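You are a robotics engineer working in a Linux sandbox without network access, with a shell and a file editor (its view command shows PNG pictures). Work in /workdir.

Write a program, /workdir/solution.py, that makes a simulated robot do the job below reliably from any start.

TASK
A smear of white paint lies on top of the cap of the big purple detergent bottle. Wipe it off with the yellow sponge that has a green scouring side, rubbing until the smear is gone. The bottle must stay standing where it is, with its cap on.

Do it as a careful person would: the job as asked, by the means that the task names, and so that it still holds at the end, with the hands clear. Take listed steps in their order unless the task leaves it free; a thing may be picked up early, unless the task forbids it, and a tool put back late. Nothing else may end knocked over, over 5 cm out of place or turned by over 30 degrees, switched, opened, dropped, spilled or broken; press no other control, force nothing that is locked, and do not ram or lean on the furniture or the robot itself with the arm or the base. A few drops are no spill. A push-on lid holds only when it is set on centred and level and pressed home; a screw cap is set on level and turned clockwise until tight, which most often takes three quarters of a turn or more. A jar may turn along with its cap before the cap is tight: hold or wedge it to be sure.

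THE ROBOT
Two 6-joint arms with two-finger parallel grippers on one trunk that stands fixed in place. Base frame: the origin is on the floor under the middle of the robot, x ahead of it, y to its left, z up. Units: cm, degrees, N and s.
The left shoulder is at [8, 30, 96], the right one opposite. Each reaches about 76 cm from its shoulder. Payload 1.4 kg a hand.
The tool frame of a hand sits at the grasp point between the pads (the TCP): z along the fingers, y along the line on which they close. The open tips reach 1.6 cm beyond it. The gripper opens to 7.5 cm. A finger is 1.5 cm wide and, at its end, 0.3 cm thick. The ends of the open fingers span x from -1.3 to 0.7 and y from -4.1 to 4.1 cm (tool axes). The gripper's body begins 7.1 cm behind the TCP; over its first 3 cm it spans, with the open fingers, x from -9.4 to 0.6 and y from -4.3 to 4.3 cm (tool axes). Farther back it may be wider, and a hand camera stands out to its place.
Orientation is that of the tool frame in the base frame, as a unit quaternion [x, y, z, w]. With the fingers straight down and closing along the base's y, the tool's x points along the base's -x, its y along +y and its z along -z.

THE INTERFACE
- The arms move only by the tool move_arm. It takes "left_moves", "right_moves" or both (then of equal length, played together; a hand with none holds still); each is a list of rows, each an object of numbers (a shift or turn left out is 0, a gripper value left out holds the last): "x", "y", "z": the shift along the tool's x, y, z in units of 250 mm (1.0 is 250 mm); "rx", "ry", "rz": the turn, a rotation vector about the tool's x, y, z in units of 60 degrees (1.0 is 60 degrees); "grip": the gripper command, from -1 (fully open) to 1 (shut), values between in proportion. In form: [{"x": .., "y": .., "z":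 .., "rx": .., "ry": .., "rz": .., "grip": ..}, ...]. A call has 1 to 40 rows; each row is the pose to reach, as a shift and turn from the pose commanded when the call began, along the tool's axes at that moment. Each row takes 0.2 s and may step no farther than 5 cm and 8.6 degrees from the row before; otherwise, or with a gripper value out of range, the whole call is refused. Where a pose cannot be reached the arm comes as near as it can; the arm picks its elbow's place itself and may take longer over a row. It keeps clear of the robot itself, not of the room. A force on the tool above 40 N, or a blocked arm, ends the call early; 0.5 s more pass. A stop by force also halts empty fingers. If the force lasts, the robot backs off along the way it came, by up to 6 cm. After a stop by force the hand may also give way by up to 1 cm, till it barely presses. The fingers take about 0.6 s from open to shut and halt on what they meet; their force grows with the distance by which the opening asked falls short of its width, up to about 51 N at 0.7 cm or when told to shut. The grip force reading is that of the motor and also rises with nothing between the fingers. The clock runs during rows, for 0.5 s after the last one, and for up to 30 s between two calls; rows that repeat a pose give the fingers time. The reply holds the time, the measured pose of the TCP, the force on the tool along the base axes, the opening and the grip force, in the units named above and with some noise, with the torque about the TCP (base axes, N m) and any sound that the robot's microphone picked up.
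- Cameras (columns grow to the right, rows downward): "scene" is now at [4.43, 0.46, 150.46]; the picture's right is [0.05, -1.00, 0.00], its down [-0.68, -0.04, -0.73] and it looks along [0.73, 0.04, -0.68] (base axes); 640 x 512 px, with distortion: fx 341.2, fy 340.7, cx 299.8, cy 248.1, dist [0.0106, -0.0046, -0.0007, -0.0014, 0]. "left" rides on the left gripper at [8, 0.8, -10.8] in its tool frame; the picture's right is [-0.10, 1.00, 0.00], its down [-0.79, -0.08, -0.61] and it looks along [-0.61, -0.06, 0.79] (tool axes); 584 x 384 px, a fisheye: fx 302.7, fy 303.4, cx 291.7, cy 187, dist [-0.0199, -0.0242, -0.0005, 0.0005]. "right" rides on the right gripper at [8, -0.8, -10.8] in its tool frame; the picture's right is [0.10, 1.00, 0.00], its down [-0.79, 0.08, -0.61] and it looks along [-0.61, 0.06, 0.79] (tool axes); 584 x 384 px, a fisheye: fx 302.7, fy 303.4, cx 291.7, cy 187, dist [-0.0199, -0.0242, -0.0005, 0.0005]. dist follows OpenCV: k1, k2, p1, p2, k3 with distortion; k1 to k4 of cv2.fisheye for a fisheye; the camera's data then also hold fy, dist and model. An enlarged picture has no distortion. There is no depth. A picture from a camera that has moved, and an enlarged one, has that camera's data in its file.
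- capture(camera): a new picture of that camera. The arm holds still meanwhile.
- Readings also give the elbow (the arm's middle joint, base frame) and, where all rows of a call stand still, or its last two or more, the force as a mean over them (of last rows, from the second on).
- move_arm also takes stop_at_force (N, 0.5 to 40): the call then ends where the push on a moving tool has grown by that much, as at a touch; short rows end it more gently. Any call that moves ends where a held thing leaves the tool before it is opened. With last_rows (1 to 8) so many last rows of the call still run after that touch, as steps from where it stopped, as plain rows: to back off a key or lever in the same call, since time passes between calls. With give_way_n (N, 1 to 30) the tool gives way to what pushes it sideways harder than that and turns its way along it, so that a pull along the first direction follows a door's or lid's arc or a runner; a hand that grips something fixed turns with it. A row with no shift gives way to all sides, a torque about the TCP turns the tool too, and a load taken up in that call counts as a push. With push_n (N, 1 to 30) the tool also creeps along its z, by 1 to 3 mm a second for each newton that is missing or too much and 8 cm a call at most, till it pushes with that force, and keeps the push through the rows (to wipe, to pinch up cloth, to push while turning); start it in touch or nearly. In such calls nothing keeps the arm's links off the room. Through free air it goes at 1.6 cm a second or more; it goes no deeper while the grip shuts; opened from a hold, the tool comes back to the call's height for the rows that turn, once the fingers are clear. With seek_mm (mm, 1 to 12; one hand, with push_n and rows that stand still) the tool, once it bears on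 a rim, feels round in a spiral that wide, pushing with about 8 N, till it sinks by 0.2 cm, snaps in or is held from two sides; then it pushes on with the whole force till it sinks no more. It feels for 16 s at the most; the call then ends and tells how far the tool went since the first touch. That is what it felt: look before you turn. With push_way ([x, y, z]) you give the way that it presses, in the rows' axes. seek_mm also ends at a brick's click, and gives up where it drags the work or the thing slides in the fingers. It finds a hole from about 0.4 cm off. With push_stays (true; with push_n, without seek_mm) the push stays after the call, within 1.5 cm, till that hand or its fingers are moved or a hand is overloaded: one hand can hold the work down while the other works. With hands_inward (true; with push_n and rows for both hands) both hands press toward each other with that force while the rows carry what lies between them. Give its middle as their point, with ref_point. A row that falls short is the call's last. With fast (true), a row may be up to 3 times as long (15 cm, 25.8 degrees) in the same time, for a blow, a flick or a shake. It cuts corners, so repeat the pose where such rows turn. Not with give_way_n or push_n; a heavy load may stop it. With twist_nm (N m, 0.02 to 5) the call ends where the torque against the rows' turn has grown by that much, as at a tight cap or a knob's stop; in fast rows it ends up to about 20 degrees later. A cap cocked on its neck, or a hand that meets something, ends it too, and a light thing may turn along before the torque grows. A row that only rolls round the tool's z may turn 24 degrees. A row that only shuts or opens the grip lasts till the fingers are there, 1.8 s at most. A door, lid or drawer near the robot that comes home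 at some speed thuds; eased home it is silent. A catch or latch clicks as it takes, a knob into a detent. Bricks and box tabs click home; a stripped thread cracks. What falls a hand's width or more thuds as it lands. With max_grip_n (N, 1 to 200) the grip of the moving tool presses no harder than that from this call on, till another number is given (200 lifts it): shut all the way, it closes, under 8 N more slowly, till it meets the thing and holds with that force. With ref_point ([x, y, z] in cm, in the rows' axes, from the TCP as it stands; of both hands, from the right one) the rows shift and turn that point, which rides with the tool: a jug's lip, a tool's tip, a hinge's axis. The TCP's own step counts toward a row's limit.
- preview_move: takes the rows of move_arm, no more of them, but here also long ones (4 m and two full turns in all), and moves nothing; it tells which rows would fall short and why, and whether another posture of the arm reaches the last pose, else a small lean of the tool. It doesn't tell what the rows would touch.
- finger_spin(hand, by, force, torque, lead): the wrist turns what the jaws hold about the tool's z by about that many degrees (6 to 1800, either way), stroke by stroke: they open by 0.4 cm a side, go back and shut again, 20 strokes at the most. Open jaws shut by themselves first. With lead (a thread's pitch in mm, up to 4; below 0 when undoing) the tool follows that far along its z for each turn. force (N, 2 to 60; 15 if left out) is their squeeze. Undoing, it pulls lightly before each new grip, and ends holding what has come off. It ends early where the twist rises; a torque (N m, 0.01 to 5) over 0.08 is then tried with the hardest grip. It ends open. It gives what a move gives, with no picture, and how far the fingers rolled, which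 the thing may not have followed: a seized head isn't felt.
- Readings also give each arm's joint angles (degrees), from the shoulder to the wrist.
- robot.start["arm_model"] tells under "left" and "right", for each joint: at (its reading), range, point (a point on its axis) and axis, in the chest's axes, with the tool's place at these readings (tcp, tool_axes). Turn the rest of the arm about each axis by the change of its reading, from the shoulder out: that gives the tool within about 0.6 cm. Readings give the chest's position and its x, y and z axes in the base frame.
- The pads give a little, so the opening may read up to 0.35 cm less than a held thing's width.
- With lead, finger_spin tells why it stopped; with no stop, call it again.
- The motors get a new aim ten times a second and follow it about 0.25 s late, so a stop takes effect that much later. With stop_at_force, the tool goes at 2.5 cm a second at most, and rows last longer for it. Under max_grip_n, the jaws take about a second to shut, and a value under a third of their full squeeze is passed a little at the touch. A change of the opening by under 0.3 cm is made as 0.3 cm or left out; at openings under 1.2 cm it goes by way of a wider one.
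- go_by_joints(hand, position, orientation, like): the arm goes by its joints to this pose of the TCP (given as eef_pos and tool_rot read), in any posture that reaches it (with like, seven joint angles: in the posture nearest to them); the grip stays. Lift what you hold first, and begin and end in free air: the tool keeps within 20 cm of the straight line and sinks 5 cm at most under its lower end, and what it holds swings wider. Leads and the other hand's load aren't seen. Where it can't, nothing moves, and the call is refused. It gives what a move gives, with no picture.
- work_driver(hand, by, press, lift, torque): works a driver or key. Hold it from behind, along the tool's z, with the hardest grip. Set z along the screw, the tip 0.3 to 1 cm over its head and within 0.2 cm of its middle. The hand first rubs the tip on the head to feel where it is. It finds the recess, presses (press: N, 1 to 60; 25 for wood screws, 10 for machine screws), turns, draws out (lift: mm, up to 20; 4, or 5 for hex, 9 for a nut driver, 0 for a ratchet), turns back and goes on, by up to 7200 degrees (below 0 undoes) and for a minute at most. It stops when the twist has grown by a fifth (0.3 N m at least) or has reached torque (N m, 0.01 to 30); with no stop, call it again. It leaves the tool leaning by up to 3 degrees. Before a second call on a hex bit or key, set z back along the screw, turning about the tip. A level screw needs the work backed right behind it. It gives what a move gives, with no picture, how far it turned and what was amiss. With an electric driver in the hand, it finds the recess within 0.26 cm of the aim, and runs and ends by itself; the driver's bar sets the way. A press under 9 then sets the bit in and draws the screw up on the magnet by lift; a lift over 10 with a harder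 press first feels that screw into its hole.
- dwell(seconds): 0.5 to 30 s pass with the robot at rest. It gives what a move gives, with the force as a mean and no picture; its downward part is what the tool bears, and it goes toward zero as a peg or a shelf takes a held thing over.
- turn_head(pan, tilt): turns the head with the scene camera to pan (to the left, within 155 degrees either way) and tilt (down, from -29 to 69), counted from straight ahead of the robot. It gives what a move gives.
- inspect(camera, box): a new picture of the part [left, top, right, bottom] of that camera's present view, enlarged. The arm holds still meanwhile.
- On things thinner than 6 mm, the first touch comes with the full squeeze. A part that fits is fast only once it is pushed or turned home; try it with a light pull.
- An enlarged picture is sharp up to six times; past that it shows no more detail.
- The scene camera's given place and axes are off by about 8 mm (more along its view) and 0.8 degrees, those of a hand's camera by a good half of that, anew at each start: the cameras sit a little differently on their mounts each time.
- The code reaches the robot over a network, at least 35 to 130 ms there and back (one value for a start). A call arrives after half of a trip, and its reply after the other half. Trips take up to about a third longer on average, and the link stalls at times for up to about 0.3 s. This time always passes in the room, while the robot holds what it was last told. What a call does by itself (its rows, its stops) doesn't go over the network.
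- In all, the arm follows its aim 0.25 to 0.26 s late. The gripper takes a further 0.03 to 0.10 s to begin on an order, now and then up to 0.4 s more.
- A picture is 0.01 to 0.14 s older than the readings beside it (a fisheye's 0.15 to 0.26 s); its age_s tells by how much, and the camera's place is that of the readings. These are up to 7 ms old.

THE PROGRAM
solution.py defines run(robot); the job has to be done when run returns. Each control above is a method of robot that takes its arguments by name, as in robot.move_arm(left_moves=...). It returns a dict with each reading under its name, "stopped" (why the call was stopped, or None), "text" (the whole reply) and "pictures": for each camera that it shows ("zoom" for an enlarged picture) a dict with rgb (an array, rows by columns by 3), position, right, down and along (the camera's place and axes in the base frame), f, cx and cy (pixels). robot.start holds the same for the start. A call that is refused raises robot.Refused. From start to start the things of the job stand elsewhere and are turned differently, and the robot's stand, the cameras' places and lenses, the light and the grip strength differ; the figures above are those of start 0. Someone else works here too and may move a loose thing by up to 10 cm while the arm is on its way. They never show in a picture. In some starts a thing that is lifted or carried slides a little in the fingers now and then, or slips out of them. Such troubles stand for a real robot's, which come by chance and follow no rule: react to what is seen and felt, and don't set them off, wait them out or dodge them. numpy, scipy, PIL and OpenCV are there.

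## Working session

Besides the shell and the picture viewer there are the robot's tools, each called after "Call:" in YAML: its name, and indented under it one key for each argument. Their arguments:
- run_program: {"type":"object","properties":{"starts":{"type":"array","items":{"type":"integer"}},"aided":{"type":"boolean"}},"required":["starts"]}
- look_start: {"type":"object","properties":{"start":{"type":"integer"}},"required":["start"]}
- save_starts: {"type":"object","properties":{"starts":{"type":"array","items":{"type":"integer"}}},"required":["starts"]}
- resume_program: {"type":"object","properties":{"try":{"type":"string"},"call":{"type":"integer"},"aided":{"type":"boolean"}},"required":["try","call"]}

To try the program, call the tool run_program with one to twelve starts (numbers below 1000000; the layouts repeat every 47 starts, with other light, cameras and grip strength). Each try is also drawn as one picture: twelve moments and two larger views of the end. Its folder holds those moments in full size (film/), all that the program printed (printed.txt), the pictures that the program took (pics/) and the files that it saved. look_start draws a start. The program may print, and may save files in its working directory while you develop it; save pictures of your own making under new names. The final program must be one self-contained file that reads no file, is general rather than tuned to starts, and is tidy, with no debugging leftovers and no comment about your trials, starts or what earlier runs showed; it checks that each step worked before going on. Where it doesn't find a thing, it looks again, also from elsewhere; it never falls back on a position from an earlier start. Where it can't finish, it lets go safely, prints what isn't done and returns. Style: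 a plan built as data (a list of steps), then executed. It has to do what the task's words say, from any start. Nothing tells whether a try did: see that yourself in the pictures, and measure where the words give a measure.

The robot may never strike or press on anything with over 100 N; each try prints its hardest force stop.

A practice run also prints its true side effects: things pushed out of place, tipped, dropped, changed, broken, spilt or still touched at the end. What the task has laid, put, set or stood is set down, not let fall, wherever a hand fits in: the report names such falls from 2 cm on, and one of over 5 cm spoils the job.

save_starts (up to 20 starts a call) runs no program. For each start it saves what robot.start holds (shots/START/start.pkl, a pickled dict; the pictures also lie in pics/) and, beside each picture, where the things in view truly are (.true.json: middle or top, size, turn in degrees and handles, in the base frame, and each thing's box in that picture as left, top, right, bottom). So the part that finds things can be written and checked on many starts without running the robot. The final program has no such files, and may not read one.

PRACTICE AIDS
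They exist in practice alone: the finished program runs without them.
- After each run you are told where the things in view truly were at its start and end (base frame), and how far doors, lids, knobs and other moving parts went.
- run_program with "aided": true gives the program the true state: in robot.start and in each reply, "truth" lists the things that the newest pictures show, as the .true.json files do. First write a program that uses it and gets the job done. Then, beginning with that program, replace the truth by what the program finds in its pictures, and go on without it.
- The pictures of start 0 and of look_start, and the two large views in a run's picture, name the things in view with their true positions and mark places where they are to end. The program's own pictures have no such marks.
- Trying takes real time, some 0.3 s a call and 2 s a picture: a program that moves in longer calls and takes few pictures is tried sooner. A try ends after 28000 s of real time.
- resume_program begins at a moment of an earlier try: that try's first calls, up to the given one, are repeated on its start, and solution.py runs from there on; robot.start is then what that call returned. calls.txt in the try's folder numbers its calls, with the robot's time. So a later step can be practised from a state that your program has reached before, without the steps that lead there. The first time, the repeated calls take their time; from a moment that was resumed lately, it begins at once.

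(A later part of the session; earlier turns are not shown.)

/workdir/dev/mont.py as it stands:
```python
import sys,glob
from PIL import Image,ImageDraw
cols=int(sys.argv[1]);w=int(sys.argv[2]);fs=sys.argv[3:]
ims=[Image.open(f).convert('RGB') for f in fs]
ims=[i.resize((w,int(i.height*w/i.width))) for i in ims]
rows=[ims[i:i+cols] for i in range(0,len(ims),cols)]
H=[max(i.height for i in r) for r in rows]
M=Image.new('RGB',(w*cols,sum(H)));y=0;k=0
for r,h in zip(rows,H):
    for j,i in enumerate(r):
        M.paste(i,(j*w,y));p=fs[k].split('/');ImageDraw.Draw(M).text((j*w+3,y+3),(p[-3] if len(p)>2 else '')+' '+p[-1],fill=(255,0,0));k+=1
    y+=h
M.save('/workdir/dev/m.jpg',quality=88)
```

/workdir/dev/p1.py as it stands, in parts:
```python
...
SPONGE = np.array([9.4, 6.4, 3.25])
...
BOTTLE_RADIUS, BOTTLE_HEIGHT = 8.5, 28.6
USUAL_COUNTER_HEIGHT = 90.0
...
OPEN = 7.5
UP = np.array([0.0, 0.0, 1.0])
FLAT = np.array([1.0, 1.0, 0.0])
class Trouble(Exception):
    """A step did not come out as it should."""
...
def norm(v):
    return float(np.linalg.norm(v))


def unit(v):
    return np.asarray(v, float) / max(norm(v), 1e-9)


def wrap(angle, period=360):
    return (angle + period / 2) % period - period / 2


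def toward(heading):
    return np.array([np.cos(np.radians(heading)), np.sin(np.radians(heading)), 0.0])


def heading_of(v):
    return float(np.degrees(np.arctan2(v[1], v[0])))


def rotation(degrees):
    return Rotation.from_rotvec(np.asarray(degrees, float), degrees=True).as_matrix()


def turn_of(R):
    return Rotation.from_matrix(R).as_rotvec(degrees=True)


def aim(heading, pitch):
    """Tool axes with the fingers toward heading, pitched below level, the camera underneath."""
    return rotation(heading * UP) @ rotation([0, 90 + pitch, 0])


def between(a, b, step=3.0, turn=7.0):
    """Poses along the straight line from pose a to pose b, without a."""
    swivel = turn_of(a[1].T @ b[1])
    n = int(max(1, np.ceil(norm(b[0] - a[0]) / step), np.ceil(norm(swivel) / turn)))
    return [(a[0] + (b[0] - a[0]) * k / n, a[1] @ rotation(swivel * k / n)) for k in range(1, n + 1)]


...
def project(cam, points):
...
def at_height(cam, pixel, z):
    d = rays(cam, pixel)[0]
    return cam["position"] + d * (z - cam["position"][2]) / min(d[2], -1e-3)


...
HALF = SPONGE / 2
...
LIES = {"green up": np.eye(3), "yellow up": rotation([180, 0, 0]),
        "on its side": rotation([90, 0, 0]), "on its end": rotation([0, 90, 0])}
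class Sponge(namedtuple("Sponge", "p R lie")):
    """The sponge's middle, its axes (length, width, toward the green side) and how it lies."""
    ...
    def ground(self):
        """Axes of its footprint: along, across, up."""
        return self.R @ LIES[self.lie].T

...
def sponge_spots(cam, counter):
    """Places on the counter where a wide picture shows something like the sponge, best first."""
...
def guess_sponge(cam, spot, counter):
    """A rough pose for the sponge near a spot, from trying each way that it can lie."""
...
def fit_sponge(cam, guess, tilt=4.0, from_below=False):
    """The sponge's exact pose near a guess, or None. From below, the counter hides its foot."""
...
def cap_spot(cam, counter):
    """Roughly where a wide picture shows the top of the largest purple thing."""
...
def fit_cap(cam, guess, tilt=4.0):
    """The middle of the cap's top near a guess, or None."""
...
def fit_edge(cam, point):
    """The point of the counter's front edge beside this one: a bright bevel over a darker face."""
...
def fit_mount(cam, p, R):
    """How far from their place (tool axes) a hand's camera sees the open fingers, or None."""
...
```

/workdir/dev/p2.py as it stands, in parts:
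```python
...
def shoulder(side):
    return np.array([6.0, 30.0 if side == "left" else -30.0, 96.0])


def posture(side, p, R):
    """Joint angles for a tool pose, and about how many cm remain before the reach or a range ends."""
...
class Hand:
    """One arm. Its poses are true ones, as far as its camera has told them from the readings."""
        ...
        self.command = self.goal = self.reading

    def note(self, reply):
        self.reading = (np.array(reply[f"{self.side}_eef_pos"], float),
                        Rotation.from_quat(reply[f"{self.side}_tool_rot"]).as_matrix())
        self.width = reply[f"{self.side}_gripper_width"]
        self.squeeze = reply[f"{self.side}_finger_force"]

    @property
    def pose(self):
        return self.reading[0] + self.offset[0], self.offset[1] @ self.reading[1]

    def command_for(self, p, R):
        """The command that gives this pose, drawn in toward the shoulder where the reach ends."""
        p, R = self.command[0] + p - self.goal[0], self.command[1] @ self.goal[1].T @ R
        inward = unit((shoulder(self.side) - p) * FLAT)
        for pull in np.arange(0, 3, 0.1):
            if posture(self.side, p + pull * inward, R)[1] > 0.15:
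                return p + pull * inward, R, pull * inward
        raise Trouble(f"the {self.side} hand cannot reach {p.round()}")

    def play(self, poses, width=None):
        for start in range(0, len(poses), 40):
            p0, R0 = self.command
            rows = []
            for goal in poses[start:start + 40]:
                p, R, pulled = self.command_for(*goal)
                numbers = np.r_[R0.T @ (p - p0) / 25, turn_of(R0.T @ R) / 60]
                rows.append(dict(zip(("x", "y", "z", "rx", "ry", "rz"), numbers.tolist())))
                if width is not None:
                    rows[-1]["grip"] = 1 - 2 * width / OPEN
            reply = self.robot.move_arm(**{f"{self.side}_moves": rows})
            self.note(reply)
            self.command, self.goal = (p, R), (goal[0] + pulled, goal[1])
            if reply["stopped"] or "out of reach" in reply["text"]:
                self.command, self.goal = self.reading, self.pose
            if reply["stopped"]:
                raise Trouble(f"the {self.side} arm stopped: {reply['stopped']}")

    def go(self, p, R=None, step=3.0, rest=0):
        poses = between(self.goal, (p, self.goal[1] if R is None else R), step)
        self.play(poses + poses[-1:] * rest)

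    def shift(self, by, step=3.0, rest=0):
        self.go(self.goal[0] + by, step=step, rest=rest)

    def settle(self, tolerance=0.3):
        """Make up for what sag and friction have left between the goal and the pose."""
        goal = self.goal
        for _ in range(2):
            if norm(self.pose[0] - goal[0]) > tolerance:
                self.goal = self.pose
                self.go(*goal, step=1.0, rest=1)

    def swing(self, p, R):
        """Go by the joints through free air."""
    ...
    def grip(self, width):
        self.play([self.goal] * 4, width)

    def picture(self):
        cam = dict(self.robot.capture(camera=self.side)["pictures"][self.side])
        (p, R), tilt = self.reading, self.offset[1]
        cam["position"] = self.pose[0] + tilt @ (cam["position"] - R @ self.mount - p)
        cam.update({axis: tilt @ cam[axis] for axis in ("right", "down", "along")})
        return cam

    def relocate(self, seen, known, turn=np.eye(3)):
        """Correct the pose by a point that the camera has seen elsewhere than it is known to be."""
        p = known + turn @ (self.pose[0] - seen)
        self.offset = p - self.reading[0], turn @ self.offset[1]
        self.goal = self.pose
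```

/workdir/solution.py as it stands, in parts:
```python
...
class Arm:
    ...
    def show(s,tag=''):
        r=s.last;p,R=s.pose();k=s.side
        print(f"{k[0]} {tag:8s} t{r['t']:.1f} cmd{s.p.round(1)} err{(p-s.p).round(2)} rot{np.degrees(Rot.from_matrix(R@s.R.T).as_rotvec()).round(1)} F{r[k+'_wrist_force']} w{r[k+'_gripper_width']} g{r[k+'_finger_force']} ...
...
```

```bash
cd /workdir/dev; cat > p3.py <<'EOF'


# ---------------------------------------------------------------- the job

PARKED = {"left": (np.array([35.0, 39.0, 101.0]), aim(0, 85)),
          "right": (np.array([33.0, -34.0, 101.0]), aim(0, 85))}
GAZES = [(15, 50), (-15, 45), (35, 55), (0, 62), (0, 30)]
HAND_OUTLINE = np.array([[x, side * y, z] for side in (1, -1) for x, y, z in
                         [(0, 4.3, 1.6), (-9.4, 4.3, -7.1), (0.6, 4.3, -7.1), (10, 3, -11), (-4, 4, -22)]])
LEVEL = 5.0
HOLDING_FORCE = 3.0


def lying(p, heading, counter, lie="green up"):
    sponge = Sponge(np.array(p, float), rotation(heading * UP) @ LIES[lie], lie)
    sponge.p[2] = counter + sponge.height / 2
    return sponge


def pinch(sponge, flip, pitch, back):
    """The tool pose that takes the sponge by its width from above."""
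    heading = sponge.heading + flip
    return sponge.p - back * toward(heading) + (sponge.height / 2 - 0.9) * UP, aim(heading, pitch)


class Job:
    def __init__(self, robot):
        self.robot = robot
        self.left, self.right = Hand(robot, "left"), Hand(robot, "right")
        self.wide = robot.start["pictures"]["scene"]
        self.counter = self.cap = self.dock = self.home = self.sponge = None

    # Looking with the head camera.

    def zoom(self, point, power=6):
        size = np.array(self.wide["rgb"].shape[1::-1])
        half = size / power / 2
        centre = np.clip(project(self.wide, point), half, size - half)
        box = [int(v) for v in np.r_[centre - half, centre + half]]
        return self.robot.inspect(camera="scene", box=box)["pictures"]["zoom"]

    def search(self, name, sight):
        """What sight finds in the present view or, failing that, with the head turned elsewhere."""
        for gaze in [None, *GAZES]:
            if gaze:
                self.robot.turn_head(pan=gaze[0], tilt=gaze[1])
            self.wide = self.robot.capture(camera="scene")["pictures"]["scene"]
            found = sight()
            if found is not None:
                return found
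        raise Trouble(f"{name} is not to be seen")

    def sight_sponge(self):
        counter = self.counter or USUAL_COUNTER_HEIGHT
        for spot in sponge_spots(self.wide, counter)[:3]:
            cam = self.zoom(spot)
            guess = guess_sponge(cam, spot, counter)
            seen = guess and fit_sponge(cam, guess, tilt=1.0)
            if seen:
                self.counter = self.counter or seen.p[2] - seen.height / 2
                p = at_height(cam, project(cam, seen.p), self.counter + seen.height / 2)
                return lying(p, seen.heading, self.counter, seen.lie)
        return None

    def sight_cap(self):
        spot = cap_spot(self.wide, self.counter)
        return None if spot is None else fit_cap(self.zoom(spot), spot, tilt=1.0)

    def sight_edge(self):
        point = np.array([self.cap[0] - 13, self.cap[1] + 14, self.counter])
        return fit_edge(self.zoom(point, 4), point)

    def find_sponge(self):
        self.sponge = self.search("the sponge", self.sight_sponge)

    # Shared moves.

    def room(self, hand, p, R):
        """The cm to spare at a pose, within the arm's reach and from the bottle."""
        clear = np.linalg.norm((HAND_OUTLINE @ R.T + p - self.cap)[:, :2], axis=1).min() - BOTTLE_RADIUS
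        return min(posture(hand.side, p, R)[1], clear + 1)

    def park(self, hand):
        hand.swing(*PARKED[hand.side])

    def locate_by_sponge(self, hand, from_below=False):
        """Correct a hand's pose by where its camera sees the sponge."""
        cam, known = hand.picture(), self.sponge
        seen = fit_sponge(cam, known, from_below=from_below)
        if seen is None:
            raise Trouble("the sponge is not where it was")
        turn = known.R @ seen.R.T
        if from_below:
            rim = np.array([-HALF[0] * np.sign(known.R[0, 0]), 0, HALF[2]])
            hand.relocate(seen.p + seen.R @ rim, known.p + known.R @ rim)
        else:
            hand.relocate(seen.p, known.p, turn)
        if norm(hand.offset[0]) > 5 or norm(turn_of(turn)) > 18:
            raise Trouble("the sponge has moved")

    def check_hold(self, hand):
        if hand.squeeze < HOLDING_FORCE:
            raise Trouble(f"the {hand.side} hand does not hold the sponge")

    def best_pinch(self, sponge, target):
        """The room left by the best way to lift the sponge over to a target, and its two poses."""
        ways = []
        for pitch in (48, 60, 75):
            for back in (1.0, 2.5):
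                ends = [max(((min(self.room(self.left, p + d, R) for d in (0, 3 * UP)), p, R)
                             for p, R in (pinch(s, flip, pitch, back) for flip in (0, 180))), key=lambda e: e[0])
                        for s in (sponge, target)]
                ways.append((min(ends[0][0], ends[1][0]), ends[0][1:], ends[1][1:]))
        return max(ways, key=lambda way: min(way[0], 4))

    def lift_over(self, take, lay):
        """With the left hand, take the sponge at one pose and lay it down at another."""
        hand, (p, R) = self.left, take
        hand.swing(p - 9 * R[:, 2] + 3 * UP, R)
        for gap in (7.5, 4.5):
            hand.go(p - gap * R[:, 2], R, step=1.5, rest=1)
            self.locate_by_sponge(hand)
        hand.go(p, R, step=1.0)
        hand.settle(0.5)
        hand.grip(3.5)
        self.check_hold(hand)
        p, R = lay
        hand.shift(3.5 * UP, step=1.5)
        hand.go(p + 3.5 * UP, R, step=2.0)
        hand.go(p, step=1.0, rest=1)
        hand.settle(0.5)
        hand.grip(OPEN)
        hand.shift(3 * UP - 5 * R[:, 2], step=2.0)
        self.park(hand)

    # The steps.

    def prepare(self):
        for hand in (self.left, self.right):
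            mount = fit_mount(self.robot.start["pictures"][hand.side], *hand.reading)
            hand.shift(10 * UP)
            self.park(hand)
            hand.mount = mount

    def survey(self):
        self.find_sponge()
        self.home = self.home or self.sponge
        self.cap = self.search("the cap", self.sight_cap)
        edge = self.search("the counter's edge", self.sight_edge)
        self.dock = lying([edge[0] + 5.6, self.cap[1] + 19, 0], 10, self.counter)

    def bring(self):
        room, take, lay = self.best_pinch(self.sponge, self.dock)
        self.lift_over(take, lay)
        self.find_sponge()

    def take(self):
        hand, sponge = self.right, self.sponge
        heading = wrap(sponge.heading, 180)
        p, R, ahead = sponge.p + 0.2 * UP, aim(heading, LEVEL), toward(heading)
        hand.swing(p - 12 * ahead + 10 * UP, R)
        hand.go(p - 12 * ahead + 2.5 * UP, R, step=2.0)
        for gap, height in ((10, 2.0), (8.5, 0.5), (7, 0), (4.5, 0), (2, 0), (0, 0)):
            hand.go(p - gap * ahead + height * UP, R, step=1.0, rest=1)
            self.locate_by_sponge(hand, from_below=True)
        hand.grip(2.5)
        self.check_hold(hand)
        self.hold = hand.pose

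    def rub(self):
        hand = self.right
        R = aim(heading_of(self.cap - shoulder("right")), LEVEL)
        ahead = unit(R[:, 2] * FLAT)
        side = np.cross(UP, ahead)
        touch = self.cap + (self.hold[0][2] - self.counter) * UP
        hand.shift(3 * UP, step=1.0, rest=1)
        hand.picture()
        high = hand.goal[0] * FLAT + (touch[2] + 4) * UP
        hand.go(high, R)
        hand.go(touch - 5 * ahead + 3.5 * UP, rest=2)
        for k in range(2):
            seen = fit_cap(hand.picture(), self.cap)
            hand.relocate(seen, self.cap)
            hand.go(touch - (2.5, 0)[k] * ahead + 2.5 * UP, step=1.0, rest=2)
        for k in range(5):
            hand.go(touch - 1.5 * UP, step=0.5, rest=1)
            hand.picture(); self.zoom(self.cap, 4)
            base = hand.goal[0]
            t = np.linspace(0, 6 * np.pi, 37)[1:]
            hand.play([(base + (1.5 if k == 0 else 2.2) * np.sin(a) * side, R) for a in t])
            hand.go(touch + 3 * UP, step=1.0)
            hand.go(touch + 3 * UP - 9 * side - 2 * ahead, rest=1)
            self.zoom(self.cap)
            hand.go(touch + 2.5 * UP)
        hand.go(high)
        hand.go(self.hold[0] + 4 * UP, self.hold[1])
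        hand.go(self.hold[0], step=1.0, rest=1)
        hand.settle(0.5)
        hand.grip(OPEN)
        hand.shift(-11 * unit(self.hold[1][:, 2] * FLAT), step=1.5)
        hand.shift(8 * UP)
        self.park(hand)


def run(robot):
    job = Job(robot)
    for step in (job.prepare, job.survey, job.bring, job.take, job.rub):
        step()
EOF
cat > shim.py <<'EOF'


# ---- development log
import traceback
np.set_printoptions(precision=1, suppress=True, linewidth=200)
_LOG = open("log.txt", "w")
def _log(*a):
    print(*a, file=_LOG, flush=True)
class _Spy:
    def __init__(s, robot):
        s._r = robot; s.start = robot.start; s.Refused = robot.Refused; s.n = 0; s.t = 0
    def __getattr__(s, name):
        f = getattr(s._r, name)
        def call(**kw):
            s.n += 1
            r = f(**kw); s.t = r.get("t", s.t)
            if name in ("capture", "inspect"):
                txt = ""
                for x in r.get("truth", []) or []:
                    if x["name"] == "sponge":
                        c = np.array(x["corners"]); e = max(c[2] - c[1], c[1] - c[0], key=lambda v: norm(v[:2]))
                        txt += f" SPONGE {x['centre']} {wrap(heading_of(e), 180):.0f} top {x['top_z']}"
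                    if x["name"] == "lid": txt += f" LID {x['centre']}"
                _log(f"  [{s.n}] {name} {kw['camera']}{txt}")
            if r.get("stopped"): _log("  STOP", r["stopped"])
            for k in r:
                if "out of reach" in k: _log("  SHORT", r[k])
            return r
        return call
def _after(owner, name, show):
    f = owner[name] if isinstance(owner, dict) else getattr(owner, name)
    def g(*a, **k):
        out = f(*a, **k)
        _log(show(out, *a, **k)); return out
    if isinstance(owner, dict): owner[name] = g
    else: setattr(owner, name, g)
def _hand(tag):
    return lambda out, h, *a, **k: (f"  [{h.robot.n}] t{h.robot.t:.0f} {h.side[0]} {tag} goal{h.goal[0]} off{h.pose[0]-h.goal[0]} rot{turn_of(h.pose[1]@h.goal[1].T)}"
        f" lag{h.reading[0]-h.command[0]} w{h.width} g{h.squeeze} room{posture(h.side,*h.command)[1]:.1f}")
_after(Hand, "play", _hand("play")); _after(Hand, "swing", _hand("swing"))
_after(Hand, "relocate", lambda out, h, seen, known, *a: f"     relocate by {known-seen} offset{h.offset[0]} tilt{turn_of(h.offset[1])} pose{h.pose[0]}")
_after(globals(), "fit_sponge", lambda s, *a, **k: f"     fit_sponge " + (f"{s.p} h{s.heading:.1f} up{s.ground[:,2]*57.3} {s.lie}" if s else "None"))
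_after(globals(), "fit_cap", lambda p, *a, **k: f"     fit_cap {p}")
_after(globals(), "fit_edge", lambda p, *a, **k: f"     fit_edge {p}")
_after(globals(), "fit_mount", lambda p, *a, **k: f"     fit_mount {p}")
def _announce(name):
    f = getattr(Job, name)
    def g(job, *a, **k):
        _log("==", name); return f(job, *a, **k)
    setattr(Job, name, g)
for _n in ("prepare", "survey", "bring", "take", "rub", "lift_over", "twist", "lay_down", "put_back", "withdraw", "reach_cap", "verify"):
    if hasattr(Job, _n): _announce(_n)
_run = run
def run(robot):
    try:
        _run(_Spy(robot))
    except Exception as e:
        _log(traceback.format_exc()); print("EXC", repr(e))
EOF
cat > mk.sh <<'EOF'
#!/bin/bash
cd /workdir/dev; cat p1.py p2.py p3.py "$@" > ../solution.py; python3 -m py_compile ../solution.py
EOF
./mk.sh shim.py
```

```text
(no output)
```

Call:
run_program:
  starts: [7]
  aided: true

```text
start 7: the program ran to its end; ended at 14 s after 17 calls; force stops 0; side effects: sponge is still touched; sponge was laid on the spill, not wiped over it; picture: runs/010_start7/film.png
truly, at the start (base frame, cm): sponge middle [54.7, 9.8, 91.6]; canvas patch middle [56.7, -32.7, 90.1], its own corners [[64.5, -41.0, 90.7], [65.0, -25.4, 90.1], [49.3, -24.7, 90.2], [48.8, -40.4, 90.1]], 100% lying open; laundry detergent middle [55.0, -10.0, 104.1], turned 90.0 degrees; dye bottle middle [54.0, 13.8, 56.2], turned -92.0 degrees; mixing dish middle [71.0, 2.0, 91.0], turned 90.0 degrees; acrylic paints drawer middle [58.9, -55.5, 70.3], slid to 0.0 (shut 0.0, open 35.0); lid middle [55.0, -10.0, 116.6], turned 90.0 degrees
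truly, at the end (base frame, cm): sponge middle [55.0, 9.6, 91.7]; mixing dish middle [71.0, 2.0, 91.0], turned 90.0 degrees; laundry detergent middle [55.0, -10.0, 104.1], turned 90.0 degrees; canvas patch middle [56.7, -32.7, 90.1], its own corners [[64.5, -41.0, 90.7], [65.0, -25.4, 90.1], [49.3, -24.7, 90.2], [48.8, -40.4, 90.1]], 100% lying open; lid middle [55.0, -10.0, 116.6], turned 90.0 degrees; teaspoon middle [75.0, -18.0, 90.7], turned 90.0 degrees; small spray bottle middle [93.0, 10.0, 101.2], turned -90.0 degrees; measuring jug middle [91.0, -10.0, 97.2], turned -120.0 degrees; small spray bottle trigger middle [93.0, 13.1, 108.0], turned to -0.0 degrees (shut 0.0, open 20.0)
truly, parts that move: acrylic paints drawer slides from 0 (shut) to 350 (open) mm: 0 at the start, 0 to 0 on the way, 0 at the end; small spray bottle trigger turns from 0 (shut) to 20 (open) degrees: -0 at the start, -0 to -0 on the way, -0 at the end
EXC Trouble('the left arm stopped: stopped in row 2 (left hand): the held thing left the tool; the commanded pose is now the measured one')
```

```bash
cd /workdir/runs/010_start7; cat log.txt | head -40; ls pics; cat calls.txt | tail -5 | cut -c1-300; python3 ../../dev/mont.py 3 440 pics/01*_left.png film/*1[01]*.png
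```

```text
== prepare
     fit_mount [-1.  -0.1  0.6]
  [1] t2 l play goal[39.8 29.8 98.5] off[-0.  -0.1 -0.6] rot[ 0.   0.7 -0.1] lag[-0.  -0.1 -0.6] w7.5 g0.0 room2.1
  [2] t3 l swing goal[ 35.2  39.1 100.9] off[0. 0. 0.] rot[0. 0. 0.] lag[0. 0. 0.] w7.5 g0.0 room2.8
     fit_mount [0.2 0.3 0.1]
  [3] t4 r play goal[ 30.7 -29.8  98.5] off[-0.1  0.  -0.5] rot[-0.   0.8 -0.1] lag[-0.1  0.  -0.5] w7.5 g0.0 room3.9
  [4] t5 r swing goal[ 33. -34. 101.] off[0. 0. 0.] rot[0. 0. 0.] lag[0. 0. 0.] w7.5 g0.1 room3.4
== survey
  [5] capture scene SPONGE [54.7, 9.8, 91.6] 4 top 93.2 LID [55.0, -10.0, 116.6]
  [6] inspect scene SPONGE [54.7, 9.8, 91.6] 4 top 93.2 LID [55.0, -10.0, 116.6]
     fit_sponge [54.6  9.1 90.7] h4.4 up[ 1.6  0.1 57.3] green up
  [7] capture scene SPONGE [54.7, 9.8, 91.6] 4 top 93.2 LID [55.0, -10.0, 116.6]
  [8] inspect scene SPONGE [54.7, 9.8, 91.6] 4 top 93.2 LID [55.0, -10.0, 116.6]
     fit_cap [ 54.8 -10.6 118. ]
  [9] capture scene SPONGE [54.7, 9.8, 91.6] 4 top 93.2 LID [55.0, -10.0, 116.6]
  [10] inspect scene SPONGE [54.7, 9.8, 91.6] 4 top 93.2 LID [55.0, -10.0, 116.6]
     fit_edge [41.1  3.4 89.1]
== bring
== lift_over
  [11] t8 l swing goal[ 47.4   8.6 101.3] off[0. 0. 0.] rot[0. 0. 0.] lag[0. 0. 0.] w7.5 g0.0 room8.7
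  [12] t9 l play goal[48.6  8.7 97. ] off[ 0.  -0.   0.5] rot[-0.3 -0.4  0.4] lag[ 0.  -0.   0.5] w7.5 g0.0 room10.4
  [13] capture left SPONGE [54.7, 9.8, 91.6] 4 top 93.2 LID [55.0, -10.0, 116.6]
     fit_sponge [55.1  9.5 91.8] h5.1 up[ 0.7  2.  57.3] green up
     relocate by [-0.6 -0.3 -1.1] offset[-0.6 -0.4 -1.2] tilt[ 2.  -0.7 -0.8] pose[47.9  8.2 96.3]
  [14] t10 l play goal[50.6  8.8 94.8] off[-0.2  0.3 -0.4] rot[0.7 0.5 0.4] lag[-0.2  0.2  0.1] w7.5 g0.1 room9.4
  [15] capture left SPONGE [54.7, 9.8, 91.6] 4 top 93.2 LID [55.0, -10.0, 116.6]
     fit_sponge [54.5  9.1 90.7] h3.8 up[-0.1  0.  57.3] green up
     relocate by [0.1 0.  0. ] offset[-0.5 -0.4 -1.2] tilt[ 2.1 -0.6 -0.2] pose[50.4  9.1 94.4]
  [16] t12 l play goal[53.6  9.1 91.5] off[-0.  -0.  -0.1] rot[0.1 0.3 0.1] lag[-0.3  0.2 -0. ] w7.5 g0.0 room8.8
  STOP stopped in row 2 (left hand): the held thing left the tool; the commanded pose is now the measured one
Traceback (most recent call last):
  File "solution.py", line 775, in run
    _run(_Spy(robot))
    ~~~~^^^^^^^^^^^^^
  File "solution.py", line 719, in run
    step()
    ~~~~^^
  File "solution.py", line 768, in g
    _log("==", name); return f(job, *a, **k)
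                             ~^^^^^^^^^^^^^^
000_left.json
000_left.png
000_right.json
000_right.png
000_scene.json
000_scene.png
006_scene.json
006_scene.png
007_zoom.json
007_zoom.png
008_scene.json
008_scene.png
009_zoom.json
009_zoom.png
010_scene.json
010_scene.png
011_zoom.json
011_zoom.png
014_left.json
014_left.png
016_left.json
016_left.png
13 9.0 s capture
14 10.5 s move_arm
15 10.6 s capture
16 12.3 s move_arm
17 13.9 s move_arm
```

View /workdir/runs/010_start7/film.png

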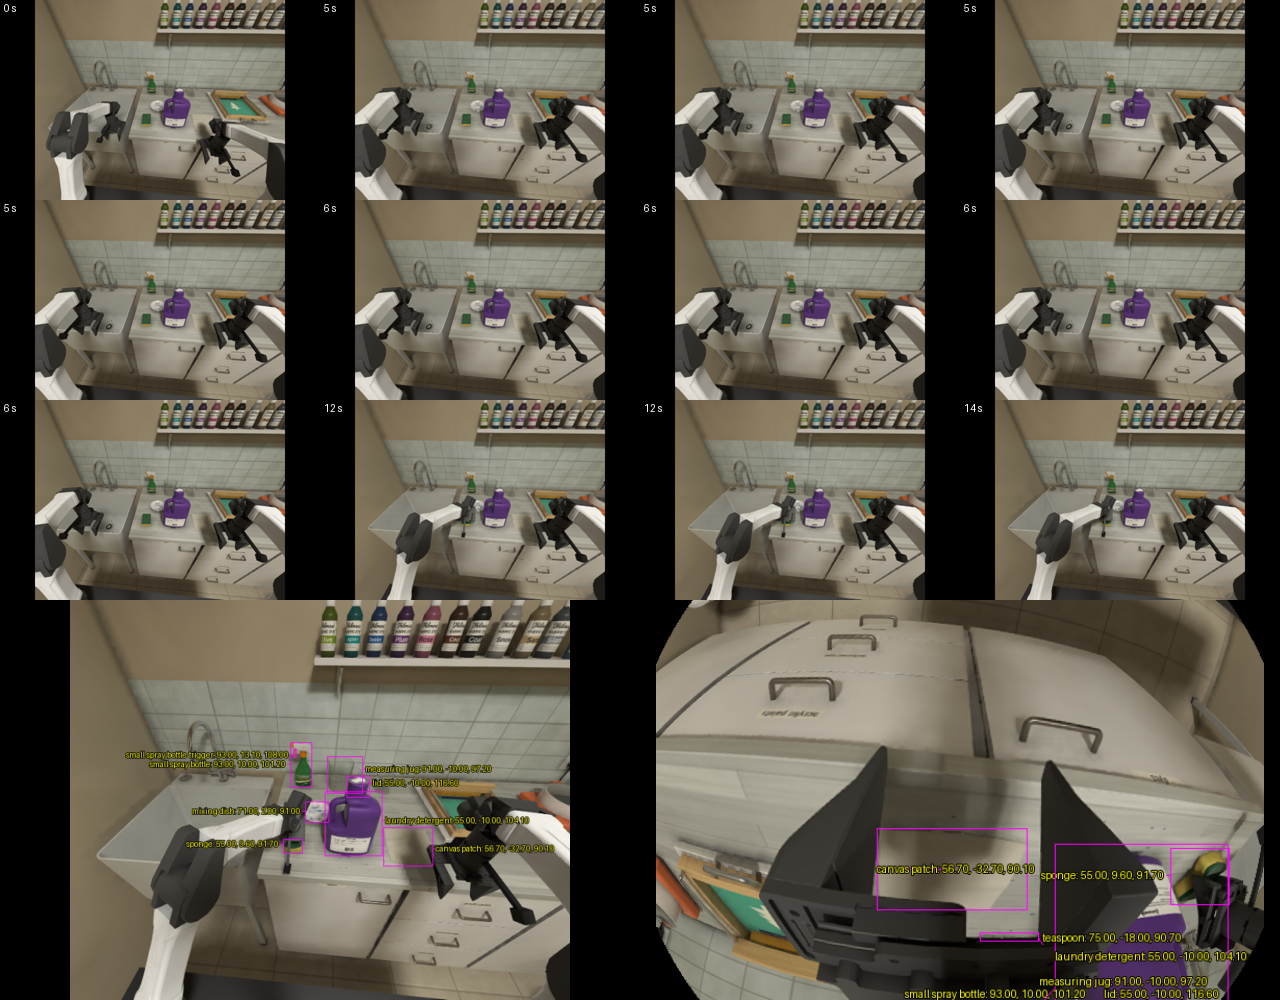

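```bash
cd /workdir/dev; python3 - <<'EOF'
s=open('p2.py').read()
s=s.replace('''    def play(self, poses, width=None):''','''    def play(self, poses):''')
s=s.replace('''                if width is not None:
                    rows[-1]["grip"] = 1 - 2 * width / OPEN
''','')
s=s.replace('''        self.play([self.goal] * 4, width)
''','''        reply = self.robot.move_arm(**{f"{self.side}_moves": [{"grip": 1 - 2 * width / OPEN}]})
        self.note(reply)
        if reply["stopped"]:
            self.command, self.goal = self.reading, self.pose
''')
open('p2.py','w').write(s)
s=open('shim.py').read()
s=s.replace('''_log("  STOP", r["stopped"])''','''_log("  STOP", r["stopped"], [r[h + k] for h in ("left", "right") for k in ("_gripper_width", "_finger_force")])''')
s=s.replace('''_after(Hand, "swing", _hand("swing"))''','''_after(Hand, "swing", _hand("swing")); _after(Hand, "grip", _hand("grip"))''')
open('shim.py','w').write(s)
EOF
./mk.sh shim.py
```

```text
(no output)
```

Call:
run_program:
  starts: [7]
  aided: true

```text
start 7: the program ran to its end; ended at 34 s after 38 calls; force stops 0; side effects: sponge was laid on the spill, not wiped over it; picture: runs/011_start7/film.png
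truly, at the start (base frame, cm): sponge middle [54.7, 9.8, 91.6]; canvas patch middle [56.7, -32.7, 90.1], its own corners [[64.5, -41.0, 90.7], [65.0, -25.4, 90.1], [49.3, -24.7, 90.2], [48.8, -40.4, 90.1]], 100% lying open; laundry detergent middle [55.0, -10.0, 104.1], turned 90.0 degrees; dye bottle middle [54.0, 13.8, 56.2], turned -92.0 degrees; mixing dish middle [71.0, 2.0, 91.0], turned 90.0 degrees; acrylic paints drawer middle [58.9, -55.5, 70.3], slid to 0.0 (shut 0.0, open 35.0); lid middle [55.0, -10.0, 116.6], turned 90.0 degrees
truly, at the end (base frame, cm): sponge middle [47.3, 9.3, 91.6]; laundry detergent middle [55.0, -10.0, 104.1], turned 90.0 degrees; mixing dish middle [71.0, 2.0, 91.0], turned 90.0 degrees; lid middle [55.0, -10.0, 116.6], turned 90.0 degrees; canvas patch middle [56.7, -32.7, 90.1], its own corners [[64.5, -41.0, 90.7], [65.0, -25.4, 90.1], [49.3, -24.7, 90.2], [48.8, -40.4, 90.1]], 100% lying open
truly, parts that move: acrylic paints drawer slides from 0 (shut) to 350 (open) mm: 0 at the start, 0 to 0 on the way, 0 at the end; small spray bottle trigger turns from 0 (shut) to 20 (open) degrees: -0 at the start, -0 to -0 on the way, -0 at the end; dyes cupboard door turns from 0 (shut) to 100 (open) degrees: 0 at the start, 0 to 0 on the way, 0 at the end
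EXC Trouble('the sponge is not where it was')
```

```bash
cd /workdir/runs/011_start7; sed -n '26,200p' log.txt | cut -c1-170
```

```text
  [15] capture left SPONGE [54.7, 9.8, 91.6] 4 top 93.2 LID [55.0, -10.0, 116.6]
     fit_sponge [54.5  9.2 90.7] h4.0 up[-0.1  0.1 57.3] green up
     relocate by [ 0.1 -0.   0. ] offset[-0.5 -0.5 -1.2] tilt[ 2.  -0.6 -0.3] pose[50.4  8.9 94.3]
  [16] t12 l play goal[53.6  9.1 91.5] off[0.  0.  0.1] rot[-0.1  0.1 -0.2] lag[-0.1  0.2  0. ] w7.5 g0.1 room8.8
  [17] t13 l grip goal[53.6  9.1 91.5] off[ 0.3 -0.1  0.3] rot[-0.4 -0.2 -0.1] lag[0.1 0.1 0.3] w3.55 g9.2 room8.8
  [18] t15 l play goal[53.6  9.1 95. ] off[ 0.2 -0.  -0.7] rot[-0.1  0.4 -0.2] lag[ 0.1  0.2 -0.7] w3.53 g8.8 room7.3
  [19] t16 l play goal[45.7  8.2 95. ] off[ 0.6 -0.2 -0.5] rot[-0.1  0.7 -0.5] lag[ 0.4  0.  -0.5] w3.53 g8.5 room11.7
  [20] t18 l play goal[45.7  8.2 91.5] off[ 0.5 -0.1  0.4] rot[-0.6 -0.2 -0.3] lag[0.3 0.1 0.4] w3.53 g8.9 room13.5
  [21] t19 l play goal[45.7  8.2 91.5] off[ 0.4 -0.   0.3] rot[-0.2 -1.   0.2] lag[0.7 0.1 0.7] w3.55 g9.8 room13.8
  [22] t20 l grip goal[45.7  8.2 91.5] off[ 0.2  0.  -0.1] rot[ 0.1 -0.6  0.2] lag[0.5 0.1 0.3] w7.5 g0.0 room13.8
  [23] t21 l play goal[42.4  7.6 98.2] off[-0.1 -0.  -1.4] rot[0.7 1.1 0.1] lag[ 0.2  0.1 -1. ] w7.5 g0.0 room11.8
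  [24] t22 l swing goal[ 35.  39. 101.] off[0. 0. 0.] rot[0. 0. 0.] lag[0. 0. 0.] w7.5 g0.0 room1.4
  [25] capture scene SPONGE [47.3, 9.3, 91.6] 10 top 93.2 LID [55.0, -10.0, 116.6]
  [26] inspect scene SPONGE [47.3, 9.3, 91.6] 10 top 93.2 LID [55.0, -10.0, 116.6]
     fit_sponge [46.9  8.6 91.2] h10.2 up[ 2.1  0.4 57.3] green up
== take
  [27] t24 r swing goal[ 35.5   6.5 101.4] off[0. 0. 0.] rot[0. 0. 0.] lag[0. 0. 0.] w7.5 g0.0 room10.3
  [28] t26 r play goal[35.4  6.5 93.4] off[-0.   0.1 -0. ] rot[ 0.3 -0.2  0. ] lag[-0.   0.1 -0. ] w7.5 g0.0 room10.1
  [29] t27 r play goal[37.4  6.8 92.9] off[-0.2 -0.3 -0.4] rot[-0.3 -0.1 -0.3] lag[-0.2 -0.3 -0.4] w7.5 g0.0 room10.7
  [30] capture right SPONGE [47.3, 9.3, 91.6] 10 top 93.2 LID [55.0, -10.0, 116.6]
     fit_sponge [47.1  9.9 92.2] h13.5 up[ 7.6 -2.1 56.8] green up
     relocate by [-0.2 -1.  -2. ] offset[-0.2 -1.  -2. ] tilt[0. 0. 0.] pose[37.   5.6 90.5]
  [31] t29 r play goal[38.9  7.1 91.4] off[0.  0.1 0.3] rot[ 0.3 -0.2  0. ] lag[-0.2 -0.2 -0.1] w7.5 g0.0 room11.7
  [32] capture right SPONGE [47.3, 9.3, 91.6] 10 top 93.2 LID [55.0, -10.0, 116.6]
     fit_sponge [46.7  9.  90. ] h14.5 up[ 7.8 -1.4 56.7] green up
     relocate by [ 0.2 -0.   0.2] offset[-0.  -1.  -1.9] tilt[0. 0. 0.] pose[39.1  7.2 91.9]
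  [33] t30 r play goal[40.3  7.4 90.9] off[-0.1 -0.  -0.3] rot[-0.3  0.3 -0. ] lag[-0.3 -0.2 -0.4] w7.5 g0.0 room11.7
  [34] capture right SPONGE [47.3, 9.3, 91.6] 10 top 93.2 LID [55.0, -10.0, 116.6]
     fit_sponge [47.1  8.8 90.5] h12.3 up[ 5.6 -2.6 57. ] green up
     relocate by [-0.1  0.  -0.1] offset[-0.1 -1.  -2. ] tilt[0. 0. 0.] pose[40.1  7.3 90.6]
  [35] t32 r play goal[42.8  7.8 90.9] off[0.1 0.1 0.2] rot[ 0.6 -0.4 -0.2] lag[-0.2 -0.1 -0.2] w7.5 g0.1 room12.2
  [36] capture right SPONGE [47.3, 9.3, 91.6] 10 top 93.2 LID [55.0, -10.0, 116.6]
     fit_sponge [46.8  8.6 90. ] h6.5 up[ 8.1 -6.7 56.3] green up
     relocate by [ 0.2 -0.1  0.2] offset[ 0.1 -1.1 -1.8] tilt[0. 0. 0.] pose[43.2  7.8 91.3]
  [37] t34 r play goal[45.3  8.3 90.9] off[-0.1 -0.   0.1] rot[ 0.1 -0.2 -0.1] lag[-0.3 -0.2 -0.1] w7.5 g0.0 room12.9
  [38] capture right SPONGE [47.3, 9.3, 91.6] 10 top 93.2 LID [55.0, -10.0, 116.6]
     fit_sponge None
Traceback (most recent call last):
  File "solution.py", line 776, in run
    _run(_Spy(robot))
    ~~~~^^^^^^^^^^^^^
  File "solution.py", line 720, in run
    step()
    ~~~~^^
  File "solution.py", line 769, in g
    _log("==", name); return f(job, *a, **k)
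                             ~^^^^^^^^^^^^^^
  File "solution.py", line 677, in take
    self.locate_by_sponge(hand, from_below=True)
    ~~~~~~~~~~~~~~~~~~~~~^^^^^^^^^^^^^^^^^^^^^^^
  File "solution.py", line 603, in locate_by_sponge
    raise Trouble("the sponge is not where it was")
<run_path>.Trouble: the sponge is not where it was
```

```bash
cd /workdir/runs/011_start7; python3 ../../dev/mont.py 3 440 $(ls pics/0[3-4]*_right.png) pics/016_left.png
```

```text
(no output)
```

View /workdir/dev/m.jpg

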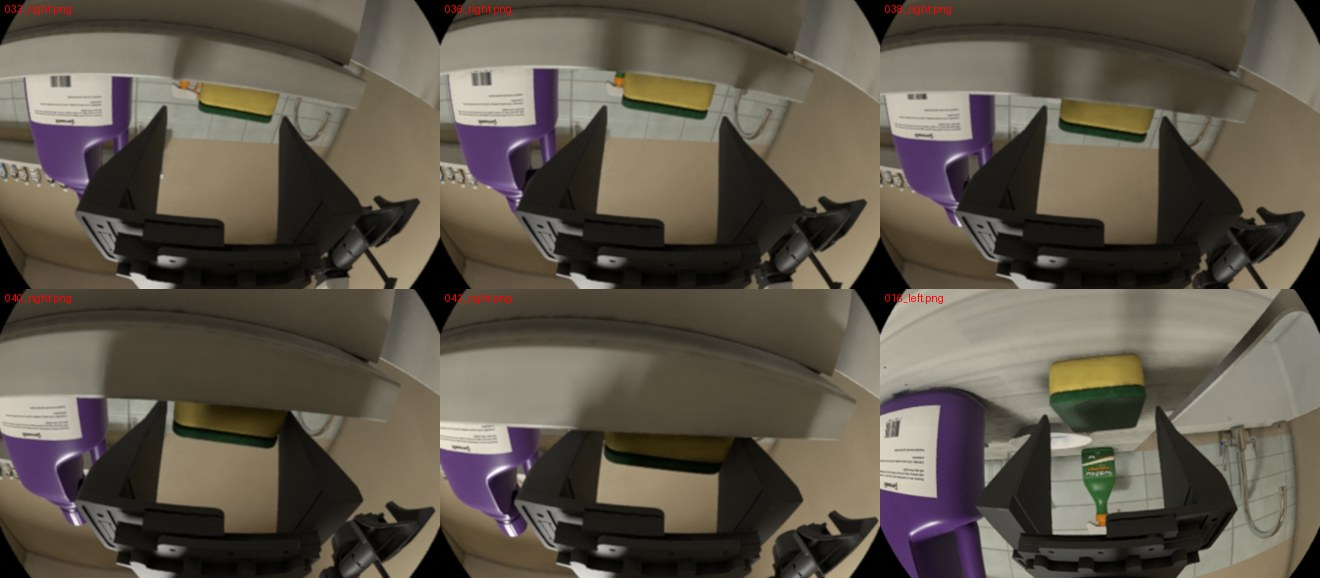

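```bash
cd /workdir/dev; python3 - <<'EOF'
s=open('p3.py').read()
s=s.replace('''((10, 2.0), (8.5, 0.5), (7, 0), (4.5, 0), (2, 0), (0, 0)):
            hand.go(p - gap * ahead + height * UP, R, step=1.0, rest=1)
            self.locate_by_sponge(hand, from_below=True)
''','''((10, 2.0), (8.5, 0.5), (7, 0)):
            hand.go(p - gap * ahead + height * UP, R, step=1.0, rest=1)
            self.locate_by_sponge(hand, from_below=True)
        hand.go(p, R, step=1.0)
''')
open('p3.py','w').write(s)
EOF
./mk.sh shim.py
```

```text
(no output)
```

Call:
run_program:
  starts: [7]
  aided: true

```text
start 7: the program ran to its end; ended at 37 s after 38 calls; force stops 0; side effects: sponge is still touched; sponge was laid on the spill, not wiped over it; picture: runs/012_start7/film.png
truly, at the start (base frame, cm): sponge middle [54.7, 9.8, 91.6]; canvas patch middle [56.7, -32.7, 90.1], its own corners [[64.5, -41.0, 90.7], [65.0, -25.4, 90.1], [49.3, -24.7, 90.2], [48.8, -40.4, 90.1]], 100% lying open; laundry detergent middle [55.0, -10.0, 104.1], turned 90.0 degrees; dye bottle middle [54.0, 13.8, 56.2], turned -92.0 degrees; mixing dish middle [71.0, 2.0, 91.0], turned 90.0 degrees; acrylic paints drawer middle [58.9, -55.5, 70.3], slid to 0.0 (shut 0.0, open 35.0); lid middle [55.0, -10.0, 116.6], turned 90.0 degrees
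truly, at the end (base frame, cm): sponge middle [47.1, 8.8, 92.1]; laundry detergent middle [55.0, -10.0, 104.1], turned 90.0 degrees; mixing dish middle [71.0, 2.0, 91.0], turned 90.0 degrees; lid middle [55.0, -10.0, 116.6], turned 90.0 degrees; canvas patch middle [56.7, -32.7, 90.1], its own corners [[64.5, -41.0, 90.7], [65.0, -25.4, 90.1], [49.3, -24.7, 90.2], [48.8, -40.4, 90.1]], 100% lying open
truly, parts that move: acrylic paints drawer slides from 0 (shut) to 350 (open) mm: 0 at the start, 0 to 0 on the way, 0 at the end; small spray bottle trigger turns from 0 (shut) to 20 (open) degrees: -0 at the start, -0 to -0 on the way, -0 at the end
EXC Trouble('the right arm stopped: stopped in row 4 (right hand): the held thing left the tool; the commanded pose is now the measured one')
```

```bash
cd /workdir/runs/012_start7; sed -n '52,200p' log.txt | grep -v "inspect\|capture" | cut -c1-150
```

```text
     relocate by [ 0.2 -0.1  0.2] offset[-0.1 -1.1 -1.9] tilt[0. 0. 0.] pose[38.6  7.6 91.9]
  [34] t31 r play goal[40.   7.8 91. ] off[ 0.  -0.  -0.1] rot[-0.1  0.   0.2] lag[-0.2 -0.2 -0. ] w7.5 g0.1 room10.6
     fit_sponge [46.7  8.7 90.4] h7.9 up[ 5.4 -4.  56.9] green up
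     relocate by [-0.   0.1 -0.1] offset[-0.1 -1.  -1.9] tilt[0. 0. 0.] pose[40.   7.8 90.8]
  [36] t34 r play goal[46.9  8.6 91. ] off[-0.  -0.   0.2] rot[ 0.2 -0.1  0.2] lag[-0.2 -0.2  0.2] w7.5 g0.1 room13.0
  [37] t35 r grip goal[46.9  8.6 91. ] off[0.3 0.3 1.1] rot[ 1.6 -1.2  0.1] lag[0.1 0.2 1.1] w2.62 g19.4 room13.0
== rub
  STOP stopped in row 4 (right hand): the held thing left the tool; the commanded pose is now the measured one [7.5, 0.0, 2.6, 9.2]
Traceback (most recent call last):
  File "solution.py", line 777, in run
    _run(_Spy(robot))
    ~~~~^^^^^^^^^^^^^
  File "solution.py", line 721, in run
    step()
    ~~~~^^
  File "solution.py", line 770, in g
    _log("==", name); return f(job, *a, **k)
                             ~^^^^^^^^^^^^^^
  File "solution.py", line 689, in rub
    hand.shift(3 * UP, step=1.0, rest=1)
    ~~~~~~~~~~^^^^^^^^^^^^^^^^^^^^^^^^^^
  File "solution.py", line 474, in shift
    self.go(self.goal[0] + by, step=step, rest=rest)
    ~~~~~~~^^^^^^^^^^^^^^^^^^^^^^^^^^^^^^^^^^^^^^^^^
  File "solution.py", line 471, in go
    self.play(poses + poses[-1:] * rest)
    ~~~~~~~~~^^^^^^^^^^^^^^^^^^^^^^^^^^^
  File "solution.py", line 754, in g
    out = f(*a, **k)
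  File "solution.py", line 467, in play
    raise Trouble(f"the {self.side} arm stopped: {reply['stopped']}")
<run_path>.Trouble: the right arm stopped: stopped in row 4 (right hand): the held thing left the tool; the commanded pose is now the measured one
```

```bash
cd /workdir/runs/012_start7; ls film; python3 - <<'EOF'
from PIL import Image
im=Image.open('film.png');print(im.size)
im.crop((0,600,1280,1000)).save('/workdir/dev/m.jpg',quality=90)
EOF
```

```text
00_0s.png
01_5s.png
02_5s.png
03_6s.png
04_6s.png
05_12s.png
06_18s.png
07_24s.png
08_24s.png
09_30s.png
10_35s.png
11_37s.png
(1280, 1000)
```

View /workdir/dev/m.jpg

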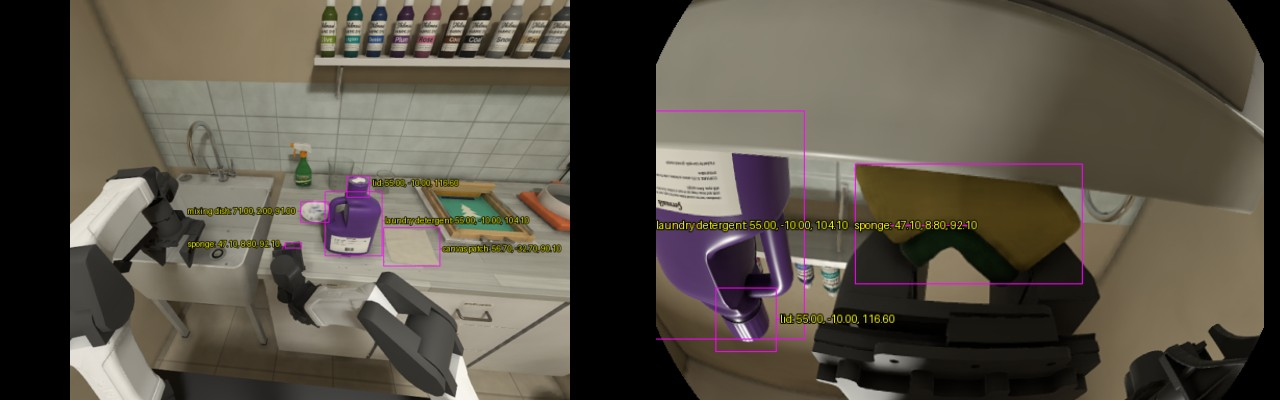

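```bash
cd /workdir/dev; python3 - <<'EOF'
s=open('p2.py').read()
a=s.index('    def play(self'); b=s.index('    def shift(self')
s=s[:a]+'''    def take_in(self, reply):
        """Note a move's reply. False if it was cut short only because the held sponge gave a little."""
        self.note(reply)
        if reply["stopped"] or "out of reach" in reply["text"]:
            self.command, self.goal = self.reading, self.pose
        if reply["stopped"] and not ("left the tool" in reply["stopped"] and self.holds):
            raise Trouble(f"the {self.side} arm {reply['stopped']}")
        return not reply["stopped"]

    def play(self, poses):
        for start in range(0, len(poses), 40):
            p0, R0 = self.command
            rows = []
            for goal in poses[start:start + 40]:
                p, R, pulled = self.command_for(*goal)
                numbers = np.r_[R0.T @ (p - p0) / 25, turn_of(R0.T @ R) / 60]
                rows.append(dict(zip(("x", "y", "z", "rx", "ry", "rz"), numbers.tolist())))
            reply = self.robot.move_arm(**{f"{self.side}_moves": rows})
            self.command, self.goal = (p, R), (goal[0] + pulled, goal[1])
            if not self.take_in(reply):
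                return False
        return True

    def go(self, p, R=None, step=3.0, rest=0):
        target = p, self.goal[1] if R is None else R
        for _ in range(3):
            if self.play(between(self.goal, target, step) + [target] * rest):
                return
        raise Trouble(f"the sponge keeps slipping in the {self.side} hand")

'''+s[b:]
s=s.replace('''        self.note(reply)
        self.command, self.goal = self.reading, self.pose
        if reply["stopped"]:
            raise Trouble(f"the {self.side} arm stopped: {reply['stopped']}")
''','''        self.take_in(reply)
        self.command, self.goal = self.reading, self.pose
''')
s=s.replace('''        reply = self.robot.move_arm(**{f"{self.side}_moves": [{"grip": 1 - 2 * width / OPEN}]})
        self.note(reply)
        if reply["stopped"]:
            self.command, self.goal = self.reading, self.pose
''','''        self.take_in(self.robot.move_arm(**{f"{self.side}_moves": [{"grip": 1 - 2 * width / OPEN}]}))
''')
s=s.replace('''    def command_for(''','''    @property
    def holds(self):
        return self.squeeze > HOLDING_FORCE

    def command_for(''')
open('p2.py','w').write(s)
s=open('p3.py').read()
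s=s.replace("hand.grip(2.5)","hand.grip(4.5)").replace("if hand.squeeze < HOLDING_FORCE","if not hand.holds").replace("HOLDING_FORCE = 3.0","HOLDING_FORCE = 2.0")
open('p3.py','w').write(s)
EOF
./mk.sh shim.py
```

```text
(no output)
```

Call:
run_program:
  starts: [7]
  aided: true

```text
start 7: the program ran to its end; ended at 136 s after 93 calls; force stops 0; side effects: none; picture: runs/013_start7/film.png
truly, at the start (base frame, cm): sponge middle [54.7, 9.8, 91.6]; canvas patch middle [56.7, -32.7, 90.1], its own corners [[64.5, -41.0, 90.7], [65.0, -25.4, 90.1], [49.3, -24.7, 90.2], [48.8, -40.4, 90.1]], 100% lying open; laundry detergent middle [55.0, -10.0, 104.1], turned 90.0 degrees; dye bottle middle [54.0, 13.8, 56.2], turned -92.0 degrees; mixing dish middle [71.0, 2.0, 91.0], turned 90.0 degrees; acrylic paints drawer middle [58.9, -55.5, 70.3], slid to 0.0 (shut 0.0, open 35.0); lid middle [55.0, -10.0, 116.6], turned 90.0 degrees
truly, at the end (base frame, cm): sponge middle [48.1, 8.7, 91.6]; canvas patch middle [56.7, -32.7, 90.1], its own corners [[64.5, -41.0, 90.7], [65.0, -25.4, 90.1], [49.3, -24.7, 90.2], [48.8, -40.4, 90.1]], 100% lying open; laundry detergent middle [55.3, -10.3, 104.1], turned 96.0 degrees; lid middle [55.3, -10.3, 116.6], turned 96.0 degrees
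truly, parts that move: acrylic paints drawer slides from 0 (shut) to 350 (open) mm: 0 at the start, 0 to 0 on the way, 0 at the end; small spray bottle trigger turns from 0 (shut) to 20 (open) degrees: -0 at the start, -0 to -0 on the way, -0 at the end; dyes cupboard door turns from 0 (shut) to 100 (open) degrees: 0 at the start, 0 to 0 on the way, 0 at the end
```

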